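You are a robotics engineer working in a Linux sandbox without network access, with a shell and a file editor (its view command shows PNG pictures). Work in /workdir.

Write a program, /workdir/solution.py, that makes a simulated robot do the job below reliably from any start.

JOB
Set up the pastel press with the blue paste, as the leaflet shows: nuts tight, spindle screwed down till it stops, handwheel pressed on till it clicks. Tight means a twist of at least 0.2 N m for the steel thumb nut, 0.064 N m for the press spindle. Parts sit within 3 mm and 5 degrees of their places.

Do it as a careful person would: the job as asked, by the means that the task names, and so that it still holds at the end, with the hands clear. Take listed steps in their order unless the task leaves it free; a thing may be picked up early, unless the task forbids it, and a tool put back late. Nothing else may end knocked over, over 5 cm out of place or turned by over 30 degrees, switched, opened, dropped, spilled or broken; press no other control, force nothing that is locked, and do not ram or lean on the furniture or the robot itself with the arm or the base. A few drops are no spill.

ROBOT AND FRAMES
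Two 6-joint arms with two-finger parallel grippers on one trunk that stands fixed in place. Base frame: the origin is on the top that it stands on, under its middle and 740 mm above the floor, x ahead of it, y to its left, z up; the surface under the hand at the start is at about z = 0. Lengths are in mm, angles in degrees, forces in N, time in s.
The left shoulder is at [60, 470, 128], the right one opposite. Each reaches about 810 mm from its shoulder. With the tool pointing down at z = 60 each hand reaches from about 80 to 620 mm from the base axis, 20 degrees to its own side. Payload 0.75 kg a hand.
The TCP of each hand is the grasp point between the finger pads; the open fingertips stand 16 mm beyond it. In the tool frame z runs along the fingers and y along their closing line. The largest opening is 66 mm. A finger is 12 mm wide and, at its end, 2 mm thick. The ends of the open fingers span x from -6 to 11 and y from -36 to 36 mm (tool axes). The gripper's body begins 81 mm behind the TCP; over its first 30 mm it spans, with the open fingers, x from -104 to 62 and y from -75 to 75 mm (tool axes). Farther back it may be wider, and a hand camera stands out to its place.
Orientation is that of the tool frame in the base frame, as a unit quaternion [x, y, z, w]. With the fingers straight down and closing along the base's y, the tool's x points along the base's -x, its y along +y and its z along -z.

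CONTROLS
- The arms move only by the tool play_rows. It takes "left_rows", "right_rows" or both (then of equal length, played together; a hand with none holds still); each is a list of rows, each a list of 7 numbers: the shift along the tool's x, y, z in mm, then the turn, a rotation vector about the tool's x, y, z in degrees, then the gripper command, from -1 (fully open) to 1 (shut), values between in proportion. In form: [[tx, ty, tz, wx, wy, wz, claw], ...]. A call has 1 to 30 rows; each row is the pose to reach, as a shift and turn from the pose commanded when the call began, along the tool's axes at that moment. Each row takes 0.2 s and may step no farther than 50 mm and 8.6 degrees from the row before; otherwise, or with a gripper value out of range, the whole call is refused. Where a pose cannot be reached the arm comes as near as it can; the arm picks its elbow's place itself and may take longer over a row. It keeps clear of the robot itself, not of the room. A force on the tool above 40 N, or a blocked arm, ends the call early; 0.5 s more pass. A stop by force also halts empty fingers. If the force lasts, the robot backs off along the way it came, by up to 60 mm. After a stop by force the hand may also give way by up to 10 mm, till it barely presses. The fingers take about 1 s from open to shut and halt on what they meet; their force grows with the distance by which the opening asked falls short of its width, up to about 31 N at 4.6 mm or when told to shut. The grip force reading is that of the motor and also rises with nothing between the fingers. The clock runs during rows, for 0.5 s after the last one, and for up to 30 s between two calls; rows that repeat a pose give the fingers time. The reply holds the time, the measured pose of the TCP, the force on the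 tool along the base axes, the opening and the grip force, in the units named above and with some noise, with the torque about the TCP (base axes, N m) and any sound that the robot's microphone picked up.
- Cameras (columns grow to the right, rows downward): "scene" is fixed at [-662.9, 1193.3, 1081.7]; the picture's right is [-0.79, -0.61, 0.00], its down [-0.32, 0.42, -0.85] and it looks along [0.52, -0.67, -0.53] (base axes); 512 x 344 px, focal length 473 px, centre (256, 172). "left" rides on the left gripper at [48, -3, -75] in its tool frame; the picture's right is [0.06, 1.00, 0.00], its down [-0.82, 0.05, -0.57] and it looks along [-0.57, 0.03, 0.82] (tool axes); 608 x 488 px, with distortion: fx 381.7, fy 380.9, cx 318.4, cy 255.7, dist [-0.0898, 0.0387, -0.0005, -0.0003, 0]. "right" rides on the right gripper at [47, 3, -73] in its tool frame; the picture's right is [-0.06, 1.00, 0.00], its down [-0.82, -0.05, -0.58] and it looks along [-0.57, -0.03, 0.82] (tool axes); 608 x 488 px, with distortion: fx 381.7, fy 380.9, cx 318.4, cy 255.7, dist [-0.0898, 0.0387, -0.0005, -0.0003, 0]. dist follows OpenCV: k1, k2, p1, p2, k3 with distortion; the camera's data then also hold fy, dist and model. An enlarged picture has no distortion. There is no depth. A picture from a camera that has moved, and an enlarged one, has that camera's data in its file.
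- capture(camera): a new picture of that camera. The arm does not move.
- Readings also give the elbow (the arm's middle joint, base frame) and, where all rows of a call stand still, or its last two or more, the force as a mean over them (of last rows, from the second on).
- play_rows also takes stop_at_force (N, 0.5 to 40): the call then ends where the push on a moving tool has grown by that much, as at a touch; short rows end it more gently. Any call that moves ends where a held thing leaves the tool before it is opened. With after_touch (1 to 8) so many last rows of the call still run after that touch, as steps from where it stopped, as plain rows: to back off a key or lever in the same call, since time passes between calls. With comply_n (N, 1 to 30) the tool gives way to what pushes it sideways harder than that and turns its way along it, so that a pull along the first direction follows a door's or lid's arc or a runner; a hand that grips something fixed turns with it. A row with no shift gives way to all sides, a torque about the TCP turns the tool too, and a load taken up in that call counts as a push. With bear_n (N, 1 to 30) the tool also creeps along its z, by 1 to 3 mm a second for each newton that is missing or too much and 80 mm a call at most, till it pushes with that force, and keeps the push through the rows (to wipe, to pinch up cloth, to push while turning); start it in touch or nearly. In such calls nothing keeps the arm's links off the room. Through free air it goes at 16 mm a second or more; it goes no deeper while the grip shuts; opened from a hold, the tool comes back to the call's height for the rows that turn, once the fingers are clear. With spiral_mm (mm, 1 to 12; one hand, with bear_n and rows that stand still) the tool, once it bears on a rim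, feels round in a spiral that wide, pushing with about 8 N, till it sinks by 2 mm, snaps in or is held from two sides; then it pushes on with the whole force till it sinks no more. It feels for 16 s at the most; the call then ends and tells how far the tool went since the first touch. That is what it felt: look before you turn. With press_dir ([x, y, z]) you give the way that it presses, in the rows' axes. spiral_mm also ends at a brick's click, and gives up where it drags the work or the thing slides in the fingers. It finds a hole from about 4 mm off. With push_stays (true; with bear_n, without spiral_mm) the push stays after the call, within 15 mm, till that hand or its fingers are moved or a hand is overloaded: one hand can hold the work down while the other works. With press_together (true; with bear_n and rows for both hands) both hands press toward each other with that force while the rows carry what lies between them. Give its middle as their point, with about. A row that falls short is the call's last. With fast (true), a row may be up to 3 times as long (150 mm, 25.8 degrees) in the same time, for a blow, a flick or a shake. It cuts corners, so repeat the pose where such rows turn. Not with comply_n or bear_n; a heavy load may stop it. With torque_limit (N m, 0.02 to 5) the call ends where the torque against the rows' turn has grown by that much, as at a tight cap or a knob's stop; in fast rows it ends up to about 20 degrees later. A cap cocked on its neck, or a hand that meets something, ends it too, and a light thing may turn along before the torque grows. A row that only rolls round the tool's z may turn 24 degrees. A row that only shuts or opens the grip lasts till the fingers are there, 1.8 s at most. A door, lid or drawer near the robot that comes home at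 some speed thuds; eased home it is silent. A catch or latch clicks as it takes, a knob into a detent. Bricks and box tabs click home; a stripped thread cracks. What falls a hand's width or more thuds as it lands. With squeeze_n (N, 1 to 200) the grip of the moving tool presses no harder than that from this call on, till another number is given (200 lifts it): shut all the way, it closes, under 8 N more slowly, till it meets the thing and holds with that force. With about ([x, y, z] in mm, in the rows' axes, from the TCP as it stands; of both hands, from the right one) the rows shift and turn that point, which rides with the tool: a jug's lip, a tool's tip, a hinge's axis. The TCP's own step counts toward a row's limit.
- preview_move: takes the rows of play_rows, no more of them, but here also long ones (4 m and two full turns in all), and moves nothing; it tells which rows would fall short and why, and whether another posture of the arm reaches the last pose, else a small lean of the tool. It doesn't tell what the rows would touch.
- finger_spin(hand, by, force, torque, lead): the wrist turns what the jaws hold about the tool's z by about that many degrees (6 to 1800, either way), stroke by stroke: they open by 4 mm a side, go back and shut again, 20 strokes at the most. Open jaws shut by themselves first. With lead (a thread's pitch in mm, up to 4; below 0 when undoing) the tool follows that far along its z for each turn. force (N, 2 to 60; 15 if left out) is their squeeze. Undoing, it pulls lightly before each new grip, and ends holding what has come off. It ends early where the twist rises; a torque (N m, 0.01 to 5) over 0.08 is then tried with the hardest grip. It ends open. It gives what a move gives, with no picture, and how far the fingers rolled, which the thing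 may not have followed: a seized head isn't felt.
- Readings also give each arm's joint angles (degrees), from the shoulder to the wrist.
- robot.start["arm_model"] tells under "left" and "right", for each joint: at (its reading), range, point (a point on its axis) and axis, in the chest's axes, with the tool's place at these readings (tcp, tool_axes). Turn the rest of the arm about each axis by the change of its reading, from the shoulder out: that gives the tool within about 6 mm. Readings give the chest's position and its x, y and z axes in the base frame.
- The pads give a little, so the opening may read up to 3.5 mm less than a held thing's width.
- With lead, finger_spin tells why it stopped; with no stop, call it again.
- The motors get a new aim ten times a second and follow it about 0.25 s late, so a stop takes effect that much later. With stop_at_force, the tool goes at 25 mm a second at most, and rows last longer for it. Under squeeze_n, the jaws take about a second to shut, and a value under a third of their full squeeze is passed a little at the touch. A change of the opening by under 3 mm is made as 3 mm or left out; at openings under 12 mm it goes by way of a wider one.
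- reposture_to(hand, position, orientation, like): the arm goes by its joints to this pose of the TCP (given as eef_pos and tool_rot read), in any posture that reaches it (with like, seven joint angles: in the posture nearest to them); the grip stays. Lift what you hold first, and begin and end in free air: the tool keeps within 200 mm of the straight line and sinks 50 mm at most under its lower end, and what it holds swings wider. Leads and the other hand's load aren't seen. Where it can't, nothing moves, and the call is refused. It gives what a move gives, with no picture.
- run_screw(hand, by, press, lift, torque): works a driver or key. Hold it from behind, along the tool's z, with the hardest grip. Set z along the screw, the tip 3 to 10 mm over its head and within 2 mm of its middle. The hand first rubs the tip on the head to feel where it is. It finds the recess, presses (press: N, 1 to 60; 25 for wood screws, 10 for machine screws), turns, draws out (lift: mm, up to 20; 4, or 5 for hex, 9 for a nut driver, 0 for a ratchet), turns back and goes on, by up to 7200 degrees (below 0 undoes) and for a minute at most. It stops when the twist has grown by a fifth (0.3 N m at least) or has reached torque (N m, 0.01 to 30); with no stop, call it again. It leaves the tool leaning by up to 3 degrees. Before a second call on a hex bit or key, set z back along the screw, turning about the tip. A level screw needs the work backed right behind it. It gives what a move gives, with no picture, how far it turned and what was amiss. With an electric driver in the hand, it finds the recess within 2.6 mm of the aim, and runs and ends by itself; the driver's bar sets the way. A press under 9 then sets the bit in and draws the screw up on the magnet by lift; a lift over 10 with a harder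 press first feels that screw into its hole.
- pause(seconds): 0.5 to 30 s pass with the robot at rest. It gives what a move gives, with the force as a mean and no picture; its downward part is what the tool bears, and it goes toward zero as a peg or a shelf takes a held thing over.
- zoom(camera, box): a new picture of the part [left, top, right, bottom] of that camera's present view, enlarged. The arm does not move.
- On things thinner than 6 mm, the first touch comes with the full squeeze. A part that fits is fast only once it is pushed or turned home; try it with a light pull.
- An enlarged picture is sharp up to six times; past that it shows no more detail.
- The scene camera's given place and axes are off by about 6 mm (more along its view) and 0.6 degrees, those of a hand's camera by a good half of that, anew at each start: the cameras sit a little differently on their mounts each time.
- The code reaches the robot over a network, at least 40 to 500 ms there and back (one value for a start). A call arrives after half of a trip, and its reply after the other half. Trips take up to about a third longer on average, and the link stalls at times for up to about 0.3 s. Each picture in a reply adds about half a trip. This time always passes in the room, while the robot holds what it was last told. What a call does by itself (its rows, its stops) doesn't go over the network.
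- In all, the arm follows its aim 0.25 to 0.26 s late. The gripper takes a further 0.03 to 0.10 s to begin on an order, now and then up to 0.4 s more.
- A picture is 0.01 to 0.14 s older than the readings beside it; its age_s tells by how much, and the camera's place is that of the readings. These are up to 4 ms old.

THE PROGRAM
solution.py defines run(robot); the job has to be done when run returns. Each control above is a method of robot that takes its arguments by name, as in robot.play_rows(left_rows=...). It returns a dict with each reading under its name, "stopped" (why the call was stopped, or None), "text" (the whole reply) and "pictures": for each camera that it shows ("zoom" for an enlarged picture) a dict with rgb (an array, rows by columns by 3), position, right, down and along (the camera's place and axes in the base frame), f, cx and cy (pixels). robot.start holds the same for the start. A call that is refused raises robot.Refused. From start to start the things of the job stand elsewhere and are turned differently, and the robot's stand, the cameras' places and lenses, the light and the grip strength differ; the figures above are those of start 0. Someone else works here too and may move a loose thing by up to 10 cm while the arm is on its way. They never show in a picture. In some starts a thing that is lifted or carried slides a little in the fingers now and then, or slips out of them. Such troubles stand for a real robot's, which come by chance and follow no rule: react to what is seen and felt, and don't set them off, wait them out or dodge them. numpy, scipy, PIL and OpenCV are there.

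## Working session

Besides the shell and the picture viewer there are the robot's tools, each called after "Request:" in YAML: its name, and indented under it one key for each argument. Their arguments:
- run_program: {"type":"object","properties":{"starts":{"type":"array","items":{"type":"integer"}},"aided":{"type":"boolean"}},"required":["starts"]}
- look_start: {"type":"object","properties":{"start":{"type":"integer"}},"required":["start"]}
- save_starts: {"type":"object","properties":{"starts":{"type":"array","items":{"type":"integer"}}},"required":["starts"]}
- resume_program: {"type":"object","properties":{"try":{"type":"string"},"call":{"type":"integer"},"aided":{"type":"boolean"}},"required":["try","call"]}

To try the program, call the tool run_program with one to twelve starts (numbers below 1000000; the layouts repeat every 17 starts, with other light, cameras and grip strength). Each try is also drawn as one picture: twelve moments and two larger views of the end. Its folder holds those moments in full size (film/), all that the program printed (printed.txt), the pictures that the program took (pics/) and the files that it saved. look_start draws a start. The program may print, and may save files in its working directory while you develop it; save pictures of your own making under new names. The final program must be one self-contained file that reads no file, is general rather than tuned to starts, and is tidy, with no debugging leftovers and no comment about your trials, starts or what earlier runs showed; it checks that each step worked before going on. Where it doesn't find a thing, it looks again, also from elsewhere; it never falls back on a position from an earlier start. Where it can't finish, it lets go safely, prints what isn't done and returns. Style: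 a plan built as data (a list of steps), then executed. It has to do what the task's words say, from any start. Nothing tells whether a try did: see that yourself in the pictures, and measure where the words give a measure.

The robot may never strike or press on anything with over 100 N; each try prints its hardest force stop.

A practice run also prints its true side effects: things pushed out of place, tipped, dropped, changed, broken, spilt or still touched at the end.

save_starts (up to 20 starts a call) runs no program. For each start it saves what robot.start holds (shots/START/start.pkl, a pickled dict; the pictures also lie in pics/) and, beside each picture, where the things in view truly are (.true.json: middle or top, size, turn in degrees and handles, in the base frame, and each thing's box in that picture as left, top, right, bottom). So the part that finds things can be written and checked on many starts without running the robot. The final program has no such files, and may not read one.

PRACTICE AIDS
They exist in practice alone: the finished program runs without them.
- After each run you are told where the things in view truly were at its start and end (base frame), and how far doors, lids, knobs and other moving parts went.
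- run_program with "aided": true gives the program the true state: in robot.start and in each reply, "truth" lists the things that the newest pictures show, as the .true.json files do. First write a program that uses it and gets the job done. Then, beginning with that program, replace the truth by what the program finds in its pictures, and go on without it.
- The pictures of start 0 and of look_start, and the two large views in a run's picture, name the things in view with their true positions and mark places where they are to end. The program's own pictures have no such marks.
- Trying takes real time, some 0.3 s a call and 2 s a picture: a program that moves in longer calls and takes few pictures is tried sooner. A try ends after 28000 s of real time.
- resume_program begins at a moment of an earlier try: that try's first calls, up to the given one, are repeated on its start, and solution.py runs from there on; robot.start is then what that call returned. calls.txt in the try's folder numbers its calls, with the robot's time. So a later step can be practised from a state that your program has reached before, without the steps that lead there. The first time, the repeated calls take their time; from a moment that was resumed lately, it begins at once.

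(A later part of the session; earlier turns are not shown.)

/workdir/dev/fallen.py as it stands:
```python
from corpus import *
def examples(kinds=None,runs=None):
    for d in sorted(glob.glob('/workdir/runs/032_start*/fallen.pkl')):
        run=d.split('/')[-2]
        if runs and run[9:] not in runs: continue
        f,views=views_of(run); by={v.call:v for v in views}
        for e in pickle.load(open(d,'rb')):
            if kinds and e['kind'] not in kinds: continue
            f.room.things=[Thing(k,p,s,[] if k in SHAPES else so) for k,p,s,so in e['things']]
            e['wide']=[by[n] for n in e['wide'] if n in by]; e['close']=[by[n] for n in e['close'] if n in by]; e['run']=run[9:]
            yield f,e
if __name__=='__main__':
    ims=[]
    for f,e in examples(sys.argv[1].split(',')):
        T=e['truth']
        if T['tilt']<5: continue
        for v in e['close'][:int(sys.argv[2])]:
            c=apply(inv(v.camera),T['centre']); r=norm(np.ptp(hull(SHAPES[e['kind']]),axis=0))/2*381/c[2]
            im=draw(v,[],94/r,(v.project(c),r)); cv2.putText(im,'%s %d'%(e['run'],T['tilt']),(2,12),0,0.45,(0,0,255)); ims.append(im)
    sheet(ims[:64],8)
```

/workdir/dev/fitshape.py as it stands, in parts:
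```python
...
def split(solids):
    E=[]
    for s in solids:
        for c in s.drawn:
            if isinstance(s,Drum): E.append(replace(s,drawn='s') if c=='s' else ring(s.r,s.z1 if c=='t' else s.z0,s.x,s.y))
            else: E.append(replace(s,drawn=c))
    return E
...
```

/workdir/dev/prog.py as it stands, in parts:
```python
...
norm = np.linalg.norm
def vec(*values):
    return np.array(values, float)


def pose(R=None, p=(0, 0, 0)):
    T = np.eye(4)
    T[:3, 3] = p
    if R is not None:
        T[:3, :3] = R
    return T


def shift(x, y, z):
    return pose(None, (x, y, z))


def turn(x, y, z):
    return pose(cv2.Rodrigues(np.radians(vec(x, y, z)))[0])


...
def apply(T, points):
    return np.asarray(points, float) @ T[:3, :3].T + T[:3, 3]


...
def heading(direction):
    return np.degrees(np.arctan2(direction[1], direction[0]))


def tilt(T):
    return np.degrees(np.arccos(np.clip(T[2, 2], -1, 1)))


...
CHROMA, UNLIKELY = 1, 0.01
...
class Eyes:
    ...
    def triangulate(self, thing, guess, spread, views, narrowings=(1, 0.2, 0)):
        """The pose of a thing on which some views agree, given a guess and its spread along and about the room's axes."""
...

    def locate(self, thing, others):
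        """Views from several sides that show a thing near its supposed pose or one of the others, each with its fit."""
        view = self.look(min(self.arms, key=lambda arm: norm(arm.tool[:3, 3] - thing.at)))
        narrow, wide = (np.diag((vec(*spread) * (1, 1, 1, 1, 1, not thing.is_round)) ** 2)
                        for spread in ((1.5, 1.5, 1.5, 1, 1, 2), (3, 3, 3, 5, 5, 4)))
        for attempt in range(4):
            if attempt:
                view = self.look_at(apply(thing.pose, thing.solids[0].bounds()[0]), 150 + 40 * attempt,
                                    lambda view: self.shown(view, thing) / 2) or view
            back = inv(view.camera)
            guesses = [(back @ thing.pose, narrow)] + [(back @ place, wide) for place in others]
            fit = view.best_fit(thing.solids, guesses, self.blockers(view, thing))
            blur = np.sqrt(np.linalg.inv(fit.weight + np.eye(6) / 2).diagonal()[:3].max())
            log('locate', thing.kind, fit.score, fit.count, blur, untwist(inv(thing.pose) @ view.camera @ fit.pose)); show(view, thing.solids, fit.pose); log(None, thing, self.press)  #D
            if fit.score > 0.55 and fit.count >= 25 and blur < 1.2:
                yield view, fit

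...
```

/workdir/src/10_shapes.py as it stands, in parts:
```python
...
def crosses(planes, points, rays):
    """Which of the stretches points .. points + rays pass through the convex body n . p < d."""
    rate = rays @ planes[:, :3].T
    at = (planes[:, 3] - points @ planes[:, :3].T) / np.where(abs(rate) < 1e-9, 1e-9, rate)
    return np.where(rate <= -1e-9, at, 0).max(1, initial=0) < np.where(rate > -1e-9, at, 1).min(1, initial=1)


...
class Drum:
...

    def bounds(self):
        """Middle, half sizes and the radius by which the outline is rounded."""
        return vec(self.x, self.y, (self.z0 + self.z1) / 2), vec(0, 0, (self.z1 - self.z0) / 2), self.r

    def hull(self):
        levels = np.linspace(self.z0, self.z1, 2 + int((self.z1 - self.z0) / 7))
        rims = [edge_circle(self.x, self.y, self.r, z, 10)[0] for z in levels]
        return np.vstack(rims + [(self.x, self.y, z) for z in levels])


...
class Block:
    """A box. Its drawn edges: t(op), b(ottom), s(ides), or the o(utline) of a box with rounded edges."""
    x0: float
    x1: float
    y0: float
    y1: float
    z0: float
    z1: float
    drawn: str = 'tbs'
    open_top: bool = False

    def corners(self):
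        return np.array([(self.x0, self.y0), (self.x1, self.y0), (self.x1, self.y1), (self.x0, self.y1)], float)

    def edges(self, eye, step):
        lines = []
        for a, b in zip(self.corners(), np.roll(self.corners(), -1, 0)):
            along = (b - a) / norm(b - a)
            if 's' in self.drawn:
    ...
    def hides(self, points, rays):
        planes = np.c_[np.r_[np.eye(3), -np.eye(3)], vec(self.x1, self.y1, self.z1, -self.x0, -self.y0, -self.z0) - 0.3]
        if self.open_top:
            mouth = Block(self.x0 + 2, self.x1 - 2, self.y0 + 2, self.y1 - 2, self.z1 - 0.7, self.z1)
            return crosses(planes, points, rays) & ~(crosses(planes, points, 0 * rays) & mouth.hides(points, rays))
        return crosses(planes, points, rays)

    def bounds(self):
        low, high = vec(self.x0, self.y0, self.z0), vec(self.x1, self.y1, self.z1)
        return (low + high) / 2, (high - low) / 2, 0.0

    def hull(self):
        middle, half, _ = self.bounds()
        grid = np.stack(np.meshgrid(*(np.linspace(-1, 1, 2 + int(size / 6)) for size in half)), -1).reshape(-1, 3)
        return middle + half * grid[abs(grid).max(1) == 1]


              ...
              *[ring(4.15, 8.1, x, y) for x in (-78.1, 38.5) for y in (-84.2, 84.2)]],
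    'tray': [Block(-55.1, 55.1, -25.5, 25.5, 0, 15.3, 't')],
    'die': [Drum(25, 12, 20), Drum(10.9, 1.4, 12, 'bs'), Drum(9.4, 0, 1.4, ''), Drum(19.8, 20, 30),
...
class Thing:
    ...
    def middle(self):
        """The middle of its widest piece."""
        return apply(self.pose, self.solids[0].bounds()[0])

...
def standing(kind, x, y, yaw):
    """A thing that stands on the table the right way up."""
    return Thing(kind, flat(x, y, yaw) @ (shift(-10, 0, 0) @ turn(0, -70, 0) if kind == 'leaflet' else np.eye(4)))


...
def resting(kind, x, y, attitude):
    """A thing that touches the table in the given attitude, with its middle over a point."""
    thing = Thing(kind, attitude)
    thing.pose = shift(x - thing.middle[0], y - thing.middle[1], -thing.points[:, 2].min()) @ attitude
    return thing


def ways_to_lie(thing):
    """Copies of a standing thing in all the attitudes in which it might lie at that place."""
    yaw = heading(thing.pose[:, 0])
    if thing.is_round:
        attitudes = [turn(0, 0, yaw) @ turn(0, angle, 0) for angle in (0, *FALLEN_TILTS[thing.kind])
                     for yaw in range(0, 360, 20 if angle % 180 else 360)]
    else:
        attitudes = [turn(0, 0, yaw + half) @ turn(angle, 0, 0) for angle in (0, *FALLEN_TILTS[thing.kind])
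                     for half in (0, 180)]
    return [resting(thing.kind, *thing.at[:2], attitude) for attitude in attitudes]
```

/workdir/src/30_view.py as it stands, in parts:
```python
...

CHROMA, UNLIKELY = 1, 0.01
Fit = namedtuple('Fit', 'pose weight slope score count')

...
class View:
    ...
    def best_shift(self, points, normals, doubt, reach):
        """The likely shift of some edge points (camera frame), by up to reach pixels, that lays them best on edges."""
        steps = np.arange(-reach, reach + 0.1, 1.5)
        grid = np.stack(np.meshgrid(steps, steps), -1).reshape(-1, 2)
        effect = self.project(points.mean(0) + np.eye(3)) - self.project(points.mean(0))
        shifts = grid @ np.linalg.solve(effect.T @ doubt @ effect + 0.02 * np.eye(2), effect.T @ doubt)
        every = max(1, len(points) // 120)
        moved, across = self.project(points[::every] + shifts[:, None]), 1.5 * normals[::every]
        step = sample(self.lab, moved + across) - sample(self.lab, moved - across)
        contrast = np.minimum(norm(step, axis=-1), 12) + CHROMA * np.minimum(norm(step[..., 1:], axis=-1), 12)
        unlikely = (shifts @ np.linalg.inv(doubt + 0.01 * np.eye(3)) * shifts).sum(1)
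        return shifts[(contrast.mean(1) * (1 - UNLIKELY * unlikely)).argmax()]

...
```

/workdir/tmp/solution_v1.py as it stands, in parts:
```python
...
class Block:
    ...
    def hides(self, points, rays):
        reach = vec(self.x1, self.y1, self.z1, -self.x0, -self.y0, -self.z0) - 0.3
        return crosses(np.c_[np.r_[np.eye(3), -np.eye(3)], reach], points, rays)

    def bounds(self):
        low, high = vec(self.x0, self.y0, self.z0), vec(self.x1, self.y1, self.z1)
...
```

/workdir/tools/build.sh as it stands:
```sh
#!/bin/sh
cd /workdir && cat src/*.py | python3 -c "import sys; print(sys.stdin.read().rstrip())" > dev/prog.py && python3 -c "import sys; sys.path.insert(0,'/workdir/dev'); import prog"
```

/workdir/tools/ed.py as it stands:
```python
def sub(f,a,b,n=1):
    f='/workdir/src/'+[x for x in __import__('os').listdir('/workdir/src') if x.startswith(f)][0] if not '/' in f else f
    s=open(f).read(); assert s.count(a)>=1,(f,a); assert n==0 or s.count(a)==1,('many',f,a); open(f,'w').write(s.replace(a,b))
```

```bash
cd /workdir && python3 - <<'E'
import sys; sys.path.insert(0,'tools')
from ed import sub
sub('10','''    open_top: bool = False
''','')
s=open('src/10_shapes.py').read()
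a=s.index("        planes = np.c_[np.r_[np.eye(3), -np.eye(3)], vec"); b=s.index("    def bounds(self):\n        low, high")
sub('10',s[a:b],'''        reach = vec(self.x1, self.y1, self.z1, -self.x0, -self.y0, -self.z0) - 0.3
        return crosses(np.c_[np.r_[np.eye(3), -np.eye(3)], reach], points, rays)

''')
sub('10',"[Block(-55.1, 55.1, -25.5, 25.5, 0, 15.3, 't')]","[Block(-55.1, 55.1, -25.5, 25.5, 0, 15.3, 't'), Block(-54.3, 54.3, -24.6, 24.6, 0, 0, 'b')]")
sub('30',"CHROMA, UNLIKELY = 1, 0.01\n","")
sub('30',"CHROMA * ","")
sub('30',"UNLIKELY * unlikely","unlikely / 100")
sub('60','''    def locate(self, thing, others):''','''    def identify(self, thing, places, spread, views):
        """The fit for that one of several poses of a thing which the views bear out best."""
        def evidence(fit):
            return (fit.score - 0.35) * np.sqrt(fit.count)

        rough = sorted((self.triangulate(thing, place, spread, views, [1]) for place in places), key=evidence)
        return max((self.triangulate(thing, fit.pose, spread, views) for fit in rough[-5:]), key=evidence)

    def locate(self, thing, others):''')
s=open('src/10_shapes.py').read()
a=s.index("def ways_to_lie")
sub('10',s[a:],'''def ways_to_lie(thing):
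    """All the poses in which a thing might rest at its place, if it may have fallen over."""
    if thing.is_round:
        attitudes = [turn(0, 0, yaw) @ turn(0, angle, 0) for angle in (0, *FALLEN_TILTS[thing.kind])
                     for yaw in range(0, 360, 20 if angle % 180 else 360)]
    else:
        attitudes = [turn(0, 0, heading(thing.pose[:, 0]) + half) @ turn(angle, 0, 0)
                     for angle in (0, *FALLEN_TILTS[thing.kind]) for half in range(0, 360, 180 if angle % 180 else 360)]
    return [resting(thing.kind, *thing.middle[:2], attitude).pose for attitude in attitudes]


''')
E
sh tools/build.sh; cat > dev/idtest.py <<'E'
from fallen import *
from multiprocessing import Pool
import time
def one(run):
    out=[]; rng=np.random.default_rng(1)
    for f,e in examples(KINDS,[run]):
        T=e['truth']; kind=e['kind']; t0=time.time()
        c=np.array(T['centre'])+turn(0,0,rng.uniform(0,360))[:3,0]*6
        th=standing(kind,*c[:2],T['yaw']+90*(kind=='tray')+rng.uniform(-5,5))
        P=ways_to_lie(th); sp=vec(5,5,1,2,2,7 if th.is_round else 4); views=e['close'][:int(sys.argv[2])]
        if kind=='spindle': P=[shift(*(p[:2,2]*17),0)@p for p in P]
        groups={}
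        for p in P: groups.setdefault(round(tilt(p)),[]).append(p)
        fits={k:f.eyes.identify(th,g,sp,views) for k,g in groups.items()}
        ev=lambda fit:(fit.score-.35)*fit.count**.5
        k=max(fits,key=lambda k:ev(fits[k])); fit=fits[k]; mid=apply(fit.pose,(0,0,hull(th.solids)[:,2].max()/2))
        out.append('%9s %2s true %3d got %3d %s err %4.1f  %s  %.0fs'%(kind,run,T['tilt'],tilt(fit.pose),'  ' if abs(tilt(fit.pose)-T['tilt'])<8 else 'XX',norm(mid-T['centre']),' '.join('%d:%.2f/%d'%(k,x.score,x.count) for k,x in fits.items()),time.time()-t0))
    return out
KINDS=sys.argv[1].split(',') if sys.argv[1]!='all' else None
if __name__=='__main__':
    cv2.setNumThreads(1)
    with Pool(2) as p: print('\n'.join(sorted(sum(p.map(one,[d.split('start')[1].split('/')[0] for d in glob.glob('/workdir/runs/032_*/fallen.pkl')],1),[]))))
E
cd dev; export OMP_NUM_THREADS=1 OPENBLAS_NUM_THREADS=1; time python3 idtest.py all 2
```

```text
      die  0 true  38 got  37    err  2.9  0:0.29/735 38:0.90/753 117:0.34/581 180:0.31/560  23s
      die  1 true 180 got 179    err  2.6  0:0.40/753 38:0.28/714 117:0.27/540 180:0.90/627  19s
      die  4 true 180 got 179    err  2.7  0:0.41/746 38:0.30/756 117:0.30/591 180:0.83/527  20s
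      die  9 true   0 got   0    err  1.7  0:0.90/744 38:0.35/751 117:0.33/643 180:0.64/542  23s
      die 10 true 180 got 179    err  1.0  0:0.44/753 38:0.31/744 117:0.32/606 180:0.93/537  21s
      die 12 true 180 got 179    err  5.7  0:0.39/743 38:0.29/762 117:0.32/591 180:0.90/564  22s
      die 13 true   0 got   0    err  3.3  0:0.80/763 38:0.35/771 117:0.37/662 180:0.63/557  20s
      die 14 true  38 got  37    err  1.2  0:0.33/731 38:0.87/757 117:0.35/702 180:0.30/554  21s
      die 16 true  38 got  38    err  5.9  0:0.41/452 38:0.85/454 117:0.52/374 180:0.46/286  12s
      nut  0 true   0 got   0    err  2.8  0:0.93/201 90:0.36/250 180:0.59/283  9s
      nut  0 true 180 got 179    err  2.3  0:0.68/212 90:0.34/278 180:0.79/271  9s
      nut  1 true  90 got  90    err  3.9  0:0.42/197 90:0.81/276 180:0.34/278  8s
      nut  1 true 180 got 178    err  4.3  0:0.68/199 90:0.34/249 180:0.74/281  9s
      nut  4 true  90 got  86    err  2.7  0:0.34/204 90:0.73/271 180:0.37/263  8s
      nut  4 true 180 got 179    err  2.6  0:0.69/198 90:0.39/247 180:0.77/281  9s
      nut  5 true   0 got   1    err  1.4  0:0.89/211 90:0.33/235 180:0.63/272  10s
      nut  5 true 180 got 179    err  1.4  0:0.61/201 90:0.38/239 180:0.67/281  9s
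      nut  9 true   0 got   0    err  5.1  0:0.89/201 90:0.37/239 180:0.52/284  5s
      nut  9 true 180 got 179    err  4.4  0:0.70/106 90:0.58/134 180:0.76/144  3s
      nut 10 true  90 got  90    err  1.4  0:0.39/162 90:0.75/256 180:0.42/267  6s
      nut 10 true 180 got 178    err  2.0  0:0.58/201 90:0.40/248 180:0.71/283  8s
      nut 12 true  90 got  89    err  7.8  0:0.37/193 90:0.79/250 180:0.41/263  7s
      nut 12 true 180 got   0 XX err  6.0  0:0.00/0 90:0.00/0 180:0.00/0  0s
      nut 13 true   0 got   0    err  4.1  0:0.87/199 90:0.28/253 180:0.56/282  9s
      nut 14 true   0 got   0    err  3.4  0:0.88/213 90:0.32/235 180:0.57/280  7s
      nut 14 true 180 got 179    err  3.9  0:0.69/201 90:0.37/247 180:0.85/283  7s
      nut 16 true 180 got 179    err  4.7  0:0.67/192 90:0.47/238 180:0.77/254  8s
      nut 16 true 180 got 179    err  4.8  0:0.61/197 90:0.40/219 180:0.71/279  8s
     slug  0 true   0 got   0    err  2.9  0:0.85/416 90:0.26/471  12s
     slug  1 true   0 got   0    err  2.5  0:0.81/417 90:0.34/498  11s
     slug  4 true   0 got   0    err  3.3  0:0.84/414 90:0.29/412  10s
     slug  9 true   0 got   0    err  5.4  0:0.88/430 90:0.32/489  11s
     slug 10 true  90 got  89    err  1.1  0:0.24/399 90:0.83/505  12s
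     slug 12 true   0 got   0    err  5.7  0:0.78/399 90:0.29/470  11s
     slug 14 true   0 got   0    err  2.3  0:0.85/415 90:0.27/451  13s
     slug 16 true   0 got   0    err  4.9  0:0.77/394 90:0.32/405  12s
     tray  0 true   0 got 179 XX err  2.7  0:0.95/374 90:0.46/504 180:0.94/505  4s
     tray  1 true   0 got   1    err  2.1  0:0.96/381 90:0.45/530 180:0.81/524  5s
     tray  4 true  90 got  90    err  4.0  0:0.66/362 90:0.96/394 180:0.47/566  5s
     tray  5 true   0 got 178 XX err  1.9  0:0.96/385 90:0.48/456 180:0.95/496  6s
     tray  9 true   0 got 179 XX err  3.1  0:0.93/389 90:0.26/555 180:0.91/583  4s
     tray 10 true 180 got   1 XX err  2.9  0:0.83/398 90:0.26/447 180:0.75/542  4s
     tray 12 true   0 got 177 XX err  4.9  0:0.89/386 90:0.30/578 180:0.85/555  4s
     tray 14 true   0 got 179 XX err  2.1  0:0.96/398 90:0.43/518 180:0.86/596  5s
     tray 16 true 180 got   1 XX err  7.0  0:0.89/368 90:0.38/538 180:0.69/572  5s
     yoke  0 true   0 got   0    err  1.8  0:0.96/919 90:0.36/926 180:0.94/812  4s
     yoke  1 true   0 got   0    err  4.0  0:0.94/967 90:0.46/983 180:0.93/851  5s
     yoke  4 true 180 got 179    err  2.9  0:0.76/1026 90:0.43/943 180:0.98/925  5s
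     yoke  9 true   0 got   0    err  6.7  0:0.91/867 90:0.39/905 180:0.91/758  4s
     yoke 10 true  90 got  90    err  1.3  0:0.34/920 90:0.99/959 180:0.40/845  5s
     yoke 12 true 180 got 179    err  7.3  0:0.75/999 90:0.41/930 180:0.96/882  5s
     yoke 14 true  90 got  90    err  3.2  0:0.36/839 90:0.94/885 180:0.38/796  4s
     yoke 16 true  90 got  90    err  1.2  0:0.31/954 90:0.95/986 180:0.31/909  5s
   barrel  0 true  90 got  89    err  3.1  0:0.12/577 90:0.87/571  12s
   barrel  1 true   0 got   0    err  2.5  0:0.79/540 90:0.23/592  12s
   barrel  2 true  90 got  89    err  1.5  0:0.19/608 90:0.86/610  13s
   barrel  4 true   0 got   0    err  2.2  0:0.85/544 90:0.20/507  12s
   barrel  5 true  90 got  89    err  1.0  0:0.19/563 90:0.90/600  12s
   barrel  9 true   0 got   0    err  4.6  0:0.90/567 90:0.24/524  10s
   barrel 10 true  90 got  90    err  1.0  0:0.13/628 90:0.85/642  10s
   barrel 12 true  90 got  90    err  5.2  0:0.14/611 90:0.93/670  13s
   barrel 13 true  90 got  89    err  2.4  0:0.13/564 90:0.90/611  12s
   barrel 14 true  90 got  89    err  2.3  0:0.16/527 90:0.90/519  12s
   barrel 16 true  90 got  90    err  5.3  0:0.11/562 90:0.83/642  12s
   piston  0 true   0 got   0    err  3.1  0:0.85/399 90:0.45/239 121:0.47/194 180:0.34/247  17s
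   piston  1 true   0 got   1    err  3.0  0:0.72/373 90:0.29/349 121:0.42/249 180:0.55/215  19s
   piston  4 true   0 got   1    err  2.4  0:0.74/374 90:0.40/253 121:0.42/197 180:0.47/211  16s
   piston  9 true   0 got   1    err  2.2  0:0.71/222 90:0.47/248 121:0.54/138 180:0.62/112  6s
   piston 10 true   0 got   0    err  0.9  0:0.93/398 90:0.37/224 121:0.41/205 180:0.37/257  17s
   piston 12 true   0 got   2    err  6.6  0:0.70/385 90:0.31/260 121:0.43/218 180:0.52/226  17s
   piston 13 true   0 got   0    err  1.8  0:0.81/381 90:0.33/371 121:0.40/217 180:0.37/234  19s
   piston 14 true   0 got   0    err  1.0  0:0.84/377 90:0.34/347 121:0.43/252 180:0.51/204  16s
   piston 16 true   0 got   0    err  5.1  0:0.80/354 90:0.35/273 121:0.44/183 180:0.52/176  17s
  spindle  0 true  78 got  77    err  2.8  0:0.15/346 78:0.72/348  9s
  spindle  1 true  78 got  77    err  3.3  0:0.15/381 78:0.64/372  10s
  spindle  4 true  78 got  77    err  2.6  0:0.20/289 78:0.70/371  11s
  spindle  5 true 100 got  77 XX err  9.3  0:0.27/302 78:0.53/162  9s
  spindle  9 true  78 got  77    err  5.0  0:0.18/312 78:0.73/349  10s
  spindle 10 true  78 got  77    err  1.6  0:0.21/332 78:0.75/323  7s
  spindle 12 true  78 got  77    err  5.4  0:0.21/312 78:0.75/328  11s
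  spindle 13 true  78 got  77    err  2.9  0:0.15/353 78:0.76/350  12s
  spindle 14 true  78 got  76    err  1.6  0:0.18/355 78:0.71/375  10s
  spindle 16 true  78 got  77    err  3.9  0:0.20/348 78:0.67/301  10s
handwheel  0 true   0 got   0    err  2.4  0:0.93/373 90:0.21/406 180:0.51/737  11s
handwheel  1 true 180 got 179    err  3.7  0:0.87/372 90:0.23/424 180:0.93/734  13s
handwheel  2 true  16 got   2 XX err  3.4  0:0.40/363 90:0.23/407 180:0.19/674  12s
handwheel  3 true   0 got   0    err 740.0  0:0.00/0 90:0.00/0 180:0.00/0  0s
handwheel  4 true   0 got   0    err  3.2  0:0.93/368 90:0.21/437 180:0.57/739  15s
handwheel  5 true  90 got  89    err  1.6  0:0.16/322 90:0.86/395 180:0.11/635  15s
handwheel  9 true   0 got   0    err  6.5  0:0.92/364 90:0.19/429 180:0.58/734  10s
handwheel 10 true   0 got   0    err  1.2  0:0.92/347 90:0.23/570 180:0.57/724  13s
handwheel 12 true   0 got   0    err  9.0  0:0.92/364 90:0.21/423 180:0.51/728  14s
handwheel 13 true 180 got 179    err  4.8  0:0.81/355 90:0.17/412 180:0.87/693  13s
handwheel 14 true   0 got   0    err  3.2  0:0.92/372 90:0.21/439 180:0.53/741  14s
handwheel 16 true  90 got  90    err  3.2  0:0.28/204 90:0.85/232 180:0.26/392  4s
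real	8m27.631s
user	15m26.417s
sys	0m53.922s
```

```bash
cd /workdir && wc -l src/*.py && cat src/00_head.py src/10_shapes.py
```

```text
    92 src/00_head.py
   243 src/10_shapes.py
   130 src/20_kin.py
   202 src/30_view.py
    77 src/40_calib.py
   241 src/50_arm.py
   174 src/55_room.py
   316 src/60_eyes.py
    33 src/65_plan.py
   174 src/70_reach.py
   351 src/80_work.py
  2033 total
"""Set up the pastel press with the blue paste, in the leaflet's order.

The arms' readings are off by degrees, so both arms are first calibrated on the press itself.
Every part is then found by colour, measured by fitting its outline, and put in place by the
steps listed in PLAN. Lengths are in mm, angles in degrees, poses are 4 x 4 matrices.
"""
from collections import namedtuple
from contextlib import suppress
from dataclasses import dataclass, field
from functools import lru_cache, partial
from itertools import islice

import cv2
import numpy as np
from scipy.linalg import block_diag
from scipy.sparse.csgraph import dijkstra
from scipy.spatial.transform import Rotation


from hooks import log, show, checkpoint  #D
class Trouble(Exception):
    """Something did not go as intended; the step may be tried again."""


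# ---------------------------------------------------------------- geometry

UP = np.array([0.0, 0.0, 1.0])
norm = np.linalg.norm


def vec(*values):
    return np.array(values, float)


def pose(R=None, p=(0, 0, 0)):
    T = np.eye(4)
    T[:3, 3] = p
    if R is not None:
        T[:3, :3] = R
    return T


def shift(x, y, z):
    return pose(None, (x, y, z))


def turn(x, y, z):
    return pose(cv2.Rodrigues(np.radians(vec(x, y, z)))[0])


def twist(x):
    return shift(*x[:3]) @ turn(*x[3:])


def untwist(T):
    return np.r_[T[:3, 3], Rotation.from_matrix(T[:3, :3]).as_rotvec(degrees=True)]


def inv(T):
    return pose(T[:3, :3].T, -T[:3, :3].T @ T[:3, 3])


def apply(T, points):
    return np.asarray(points, float) @ T[:3, :3].T + T[:3, 3]


def flat(x, y, yaw, z=0.0):
    return shift(x, y, z) @ turn(0, 0, yaw)


def raised(T, height):
    return shift(0, 0, height) @ T


def heading(direction):
    return np.degrees(np.arctan2(direction[1], direction[0]))


def tilt(T):
    return np.degrees(np.arccos(np.clip(T[2, 2], -1, 1)))


def in_own_axes(T):
    """The matrix that takes a twist from the room's axes to those of a pose."""
    return np.kron(np.eye(2), T[:3, :3].T)


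def between(start, end, share):
    """The pose that lies the given share of the straight way from start to end."""
    return start @ twist(untwist(inv(start) @ end) * share)


# ---------------------------------------------------------------- shapes

def edge_line(a, b, step):
    a, b = np.asarray(a, float), np.asarray(b, float)
    n = max(2, int(norm(b - a) / step))
    return a + ((np.arange(n) + 0.5) / n)[:, None] * (b - a), np.tile((b - a) / norm(b - a), (n, 1))


def edge_circle(x, y, r, z, step):
    a = np.linspace(0, 2 * np.pi, max(12, int(2 * np.pi * r / step)), endpoint=False)
    return np.c_[x + r * np.cos(a), y + r * np.sin(a), z + 0 * a], np.c_[-np.sin(a), np.cos(a), 0 * a]


def crosses(planes, points, rays):
    """Which of the stretches points .. points + rays pass through the convex body n . p < d."""
    rate = rays @ planes[:, :3].T
    at = (planes[:, 3] - points @ planes[:, :3].T) / np.where(abs(rate) < 1e-9, 1e-9, rate)
    return np.where(rate <= -1e-9, at, 0).max(1, initial=0) < np.where(rate > -1e-9, at, 1).min(1, initial=1)


@dataclass(frozen=True)
class Drum:
    """An upright cylinder or tube. Its drawn edges: t(op rim), b(ottom rim), s(ides)."""
    r: float
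    z0: float
    z1: float
    drawn: str = 'tbs'
    x: float = 0.0
    y: float = 0.0
    bore: float = 0.0

    def edges(self, eye, step):
        lines = [edge_circle(self.x, self.y, self.r, z, step)
                 for letter, z in (('t', self.z1), ('b', self.z0)) if letter in self.drawn]
        away = eye[:2] - (self.x, self.y)
        if 's' in self.drawn and norm(away) > self.r * 1.05:
            for sign in (1, -1):
                a = np.arctan2(away[1], away[0]) + sign * np.arccos(self.r / norm(away))
                x, y = self.x + self.r * np.cos(a), self.y + self.r * np.sin(a)
                lean = norm(away) / norm(eye - (self.x, self.y, self.z1))
                lines.append(edge_line((x, y, self.z0), (x, y, self.z1), step / lean))
        return lines

    def hides(self, points, rays):
        if self.z1 - self.z0 < 0.7:
            return np.zeros(len(points), bool)
        off = points[:, :2] - (self.x, self.y)
        a, b = (rays[:, :2] ** 2).sum(1) + 1e-9, (off * rays[:, :2]).sum(1)
        root = np.sqrt(np.maximum(b * b - a * ((off ** 2).sum(1) - (self.r - 0.3) ** 2), 0))
        ends = (vec(self.z0 + 0.3, self.z1 - 0.3) - points[:, 2:]) / (rays[:, 2:] + 1e-9)
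        enter = np.maximum((-b - root) / a, ends.min(1)).clip(min=0)
        leave = np.minimum((-b + root) / a, ends.max(1)).clip(max=1)
        if self.bore:
            return (enter < leave) & (norm([off + t[:, None] * rays[:, :2] for t in (enter, leave)], axis=2).max(0) > self.bore)
        return enter < leave

    def bounds(self):
        """Middle, half sizes and the radius by which the outline is rounded."""
        return vec(self.x, self.y, (self.z0 + self.z1) / 2), vec(0, 0, (self.z1 - self.z0) / 2), self.r

    def hull(self):
        levels = np.linspace(self.z0, self.z1, 2 + int((self.z1 - self.z0) / 7))
        rims = [edge_circle(self.x, self.y, self.r, z, 10)[0] for z in levels]
        return np.vstack(rims + [(self.x, self.y, z) for z in levels])


@dataclass(frozen=True)
class Block:
    """A box. Its drawn edges: t(op), b(ottom), s(ides), or the o(utline) of a box with rounded edges."""
    x0: float
    x1: float
    y0: float
    y1: float
    z0: float
    z1: float
    drawn: str = 'tbs'

    def corners(self):
        return np.array([(self.x0, self.y0), (self.x1, self.y0), (self.x1, self.y1), (self.x0, self.y1)], float)

    def edges(self, eye, step):
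        lines = []
        for a, b in zip(self.corners(), np.roll(self.corners(), -1, 0)):
            along = (b - a) / norm(b - a)
            if 's' in self.drawn:
                lines.append(edge_line((*a, self.z0), (*a, self.z1), step))
            levels = [vec(0, 0, z) for letter, z in (('t', self.z1), ('b', self.z0)) if letter in self.drawn]
            if 'o' in self.drawn:
                out, r = vec(along[1], -along[0]), 1.5
                before = (eye[:2] - a) @ out
                grazing = vec(eye[2], -before) / np.hypot(eye[2], before)
                levels.append(vec(*out * r * (grazing[0] - 1), (r if before > -r else self.z1 - r) + r * grazing[1]))
            lines += [edge_line(vec(*a + 3 * along, 0) + level, vec(*b - 3 * along, 0) + level, step)
                      for level in levels]
        return lines

    def hides(self, points, rays):
        reach = vec(self.x1, self.y1, self.z1, -self.x0, -self.y0, -self.z0) - 0.3
        return crosses(np.c_[np.r_[np.eye(3), -np.eye(3)], reach], points, rays)

    def bounds(self):
        low, high = vec(self.x0, self.y0, self.z0), vec(self.x1, self.y1, self.z1)
        return (low + high) / 2, (high - low) / 2, 0.0

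    def hull(self):
        middle, half, _ = self.bounds()
        grid = np.stack(np.meshgrid(*(np.linspace(-1, 1, 2 + int(size / 6)) for size in half)), -1).reshape(-1, 3)
        return middle + half * grid[abs(grid).max(1) == 1]


@dataclass(frozen=True)
class Finger:
    """One finger in the tool frame, at the given opening."""
    opening: float
    sign: int

    def edges(self, eye, step):
        ends = (((7.6, -0.12, 16.3), (-0.2, -0.12, 16.3)), ((9.0, 2.92, 14.3), (13.1, 11.44, -5.7)),
                ((-1.96, 0.08, 14.3), (-15.68, 3.92, -23.7)))
        return [edge_line(*(np.add(pair, (0, self.opening / 2, 0)) * (1, self.sign, 1)), 1.0) for pair in ends]

    def hides(self, points, rays):
        planes = np.array([(0, 0, 1, 17.2), (1, 0, 0.25, 13.5), (-1, 0, 0.361, 8.1), (0, -1, -0.1, -0.8),
                           (0, 1, 0.43, 10.0), (0, 0, -1, 60)])
        mirror = (1, self.sign, 1)
        return crosses(planes, points * mirror - (0, self.opening / 2, 0), rays * mirror)

    def hull(self):
        return np.array([(x, self.sign * (self.opening / 2 + y), z) for z in (16, 10, 3, -5, -14, -24, -35, -46, -56, -66)
                         for x in np.linspace(max(0.361 * z - 8, -27), min(13.5 - 0.25 * z, 27), 3 if z > -20 else 5)
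                         for y in np.linspace(0, min(9.7 - 0.4 * z, 30), 2 if z > -20 else 4)])


def ring(r, z, x=0.0, y=0.0):
    return Drum(r, z, z, 't', x, y)


def hull(solids):
    """Points all over the surface of some solids."""
    return np.vstack([solid.hull() for solid in solids])


WIDE_OPEN = 66.0
POST_Y, SHOULDER_Z, STUD_Z = 58.0, 156.0, 184.0

SHAPES = {
    'press': [Block(-90, 50.1, -95.1, 95.1, 0, 7.8, 'o'), Block(-38, 38, -73, 73, 0, 41, ''),
              Block(-40, 40, -75, 75, 40, 49.5, 't'), ring(11.4, 49.5),
              *[Drum(7.9, 49.5, SHOULDER_Z, 'ts', 0, y) for y in (-POST_Y, POST_Y)],
              *[Drum(3.8, SHOULDER_Z, STUD_Z - 3, 's', 0, y) for y in (-POST_Y, POST_Y)],
              *[Drum(3, STUD_Z - 3, STUD_Z, '', 0, y) for y in (-POST_Y, POST_Y)],
              *[ring(4.15, 8.1, x, y) for x in (-78.1, 38.5) for y in (-84.2, 84.2)]],
    'tray': [Block(-55.1, 55.1, -25.5, 25.5, 0, 15.3, 't'), Block(-54.3, 54.3, -24.6, 24.6, 0, 0, 'b')],
    'die': [Drum(25, 12, 20), Drum(10.9, 1.4, 12, 'bs'), Drum(9.4, 0, 1.4, ''), Drum(19.8, 20, 30),
            Drum(18, 30, 32, 't'), ring(11, 32), ring(5.8, 0)],
    'barrel': [Drum(24.93, 1, 69.25, bore=20.25), Drum(24, 0, 70, '', bore=20.25), ring(20.25, 70), ring(20.25, 0)],
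    'slug': [Drum(19, 3, 43), Drum(16, 0, 46, 'tb')],
    'piston': [Drum(19.75, 2, 16.5, 'bs'), Drum(19.1, 0, 17.3, 't'), Drum(11, 17.3, 31, 'bs'), Drum(10, 31, 32.2, 't')],
    'yoke': [Block(-74.9, 74.9, -16.9, 16.9, 0.4, 13.8), Drum(13.95, 14.7, 21.4), ring(6.65, 22.2), ring(6.65, 0),
             *[ring(4.7, z, x) for z in (0, 14) for x in (-POST_Y, POST_Y)]],
    'nut': [Drum(13.2, 4.5, 14, 'b'), Drum(8, 0.7, 4.5, 'b'), Drum(12.93, 14, 15, 't'), ring(4.3, 15), ring(4.2, 0)],
    'spindle': [Drum(13.8, 47.2, 60, 'bs'), Drum(4.5, 0, 8, 'b'), Drum(6, 8, 47, 's'), Drum(13.45, 60, 60.7, 't'),
                Drum(5, 60.7, 71.5, 'bs'), Drum(3.5, 71.5, 72.7, 't')],
    'handwheel': [Drum(28.3, 4, 16.1), Drum(11, 0.4, 18, 'b'), ring(20.8, 3.9), ring(5.2, 0)],
    'holder': [Block(-25, 25, -25, 25, 0, 32), ring(6.7, 32)],
    'leaflet': [Block(0, 285, -213, 213, -120, 0)],
}


@dataclass(eq=False)
class Thing:
    """Something in the room. state: 'fixed', 'loose' (on the table), 'held' or 'fitted' (on the press)."""
    kind: str
    pose: np.ndarray
    state: str = 'loose'
    solids: list = field(default_factory=list)

    def __post_init__(self):
        self.solids = self.solids or SHAPES[self.kind]

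    @property
    def at(self):
        return self.pose[:3, 3]

    @property
    def points(self):
        return apply(self.pose, hull(self.solids))

    @property
    def middle(self):
        """The middle of its widest piece."""
        return apply(self.pose, self.solids[0].bounds()[0])

    @property
    def is_round(self):
        return isinstance(self.solids[0], Drum)


# The face by which each thing is found from above: a rectangle of half sizes x, y, grown by a radius.
Face = namedtuple('Face', 'colour height x y radius hole')
FACES = {
    'leaflet': Face('table', 0, 8, 210, 0, 0),
    'holder': Face('wood', 32, 25, 25, 0, 0),
    'tray': Face('plain', 8, 53, 24, 0, 0),
    'die': Face('brass', 20, 0, 0, 25, 0),
    'barrel': Face('grey', 70, 0, 0, 24.6, 20.2),
    'slug': Face('blue', 35, 0, 0, 19, 0),
    'piston': Face('grey', 19, 0, 0, 19.5, 0),
    'yoke': Face('red', 14, 75, 17, 0, 0),
    'nut': Face('grey', 15, 0, 0, 13, 4.3),
    'spindle': Face('grey', 60, 0, 0, 13.5, 0),
    'handwheel': Face('black', 14, 0, 0, 28.6, 0),
}


def standing(kind, x, y, yaw):
    """A thing that stands on the table the right way up."""
    return Thing(kind, flat(x, y, yaw) @ (shift(-10, 0, 0) @ turn(0, -70, 0) if kind == 'leaflet' else np.eye(4)))


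# The tilts at which each part can come to rest when it has fallen over.
FALLEN_TILTS = {'tray': (90, 180), 'die': (38, 117, 180), 'barrel': (90,), 'slug': (90,), 'piston': (90, 121, 180),
                'yoke': (90, 180), 'nut': (90, 180), 'spindle': (78,), 'handwheel': (90, 180)}


def resting(kind, x, y, attitude):
    """A thing that touches the table in the given attitude, with its middle over a point."""
    thing = Thing(kind, attitude)
    thing.pose = shift(x - thing.middle[0], y - thing.middle[1], -thing.points[:, 2].min()) @ attitude
    return thing


def ways_to_lie(thing):
    """All the poses in which a thing might rest at its place, if it may have fallen over."""
    if thing.is_round:
        attitudes = [turn(0, 0, yaw) @ turn(0, angle, 0) for angle in (0, *FALLEN_TILTS[thing.kind])
                     for yaw in range(0, 360, 20 if angle % 180 else 360)]
    else:
        attitudes = [turn(0, 0, heading(thing.pose[:, 0]) + half) @ turn(angle, 0, 0)
                     for angle in (0, *FALLEN_TILTS[thing.kind]) for half in range(0, 360, 180 if angle % 180 else 360)]
    return [resting(thing.kind, *thing.middle[:2], attitude).pose for attitude in attitudes]
```

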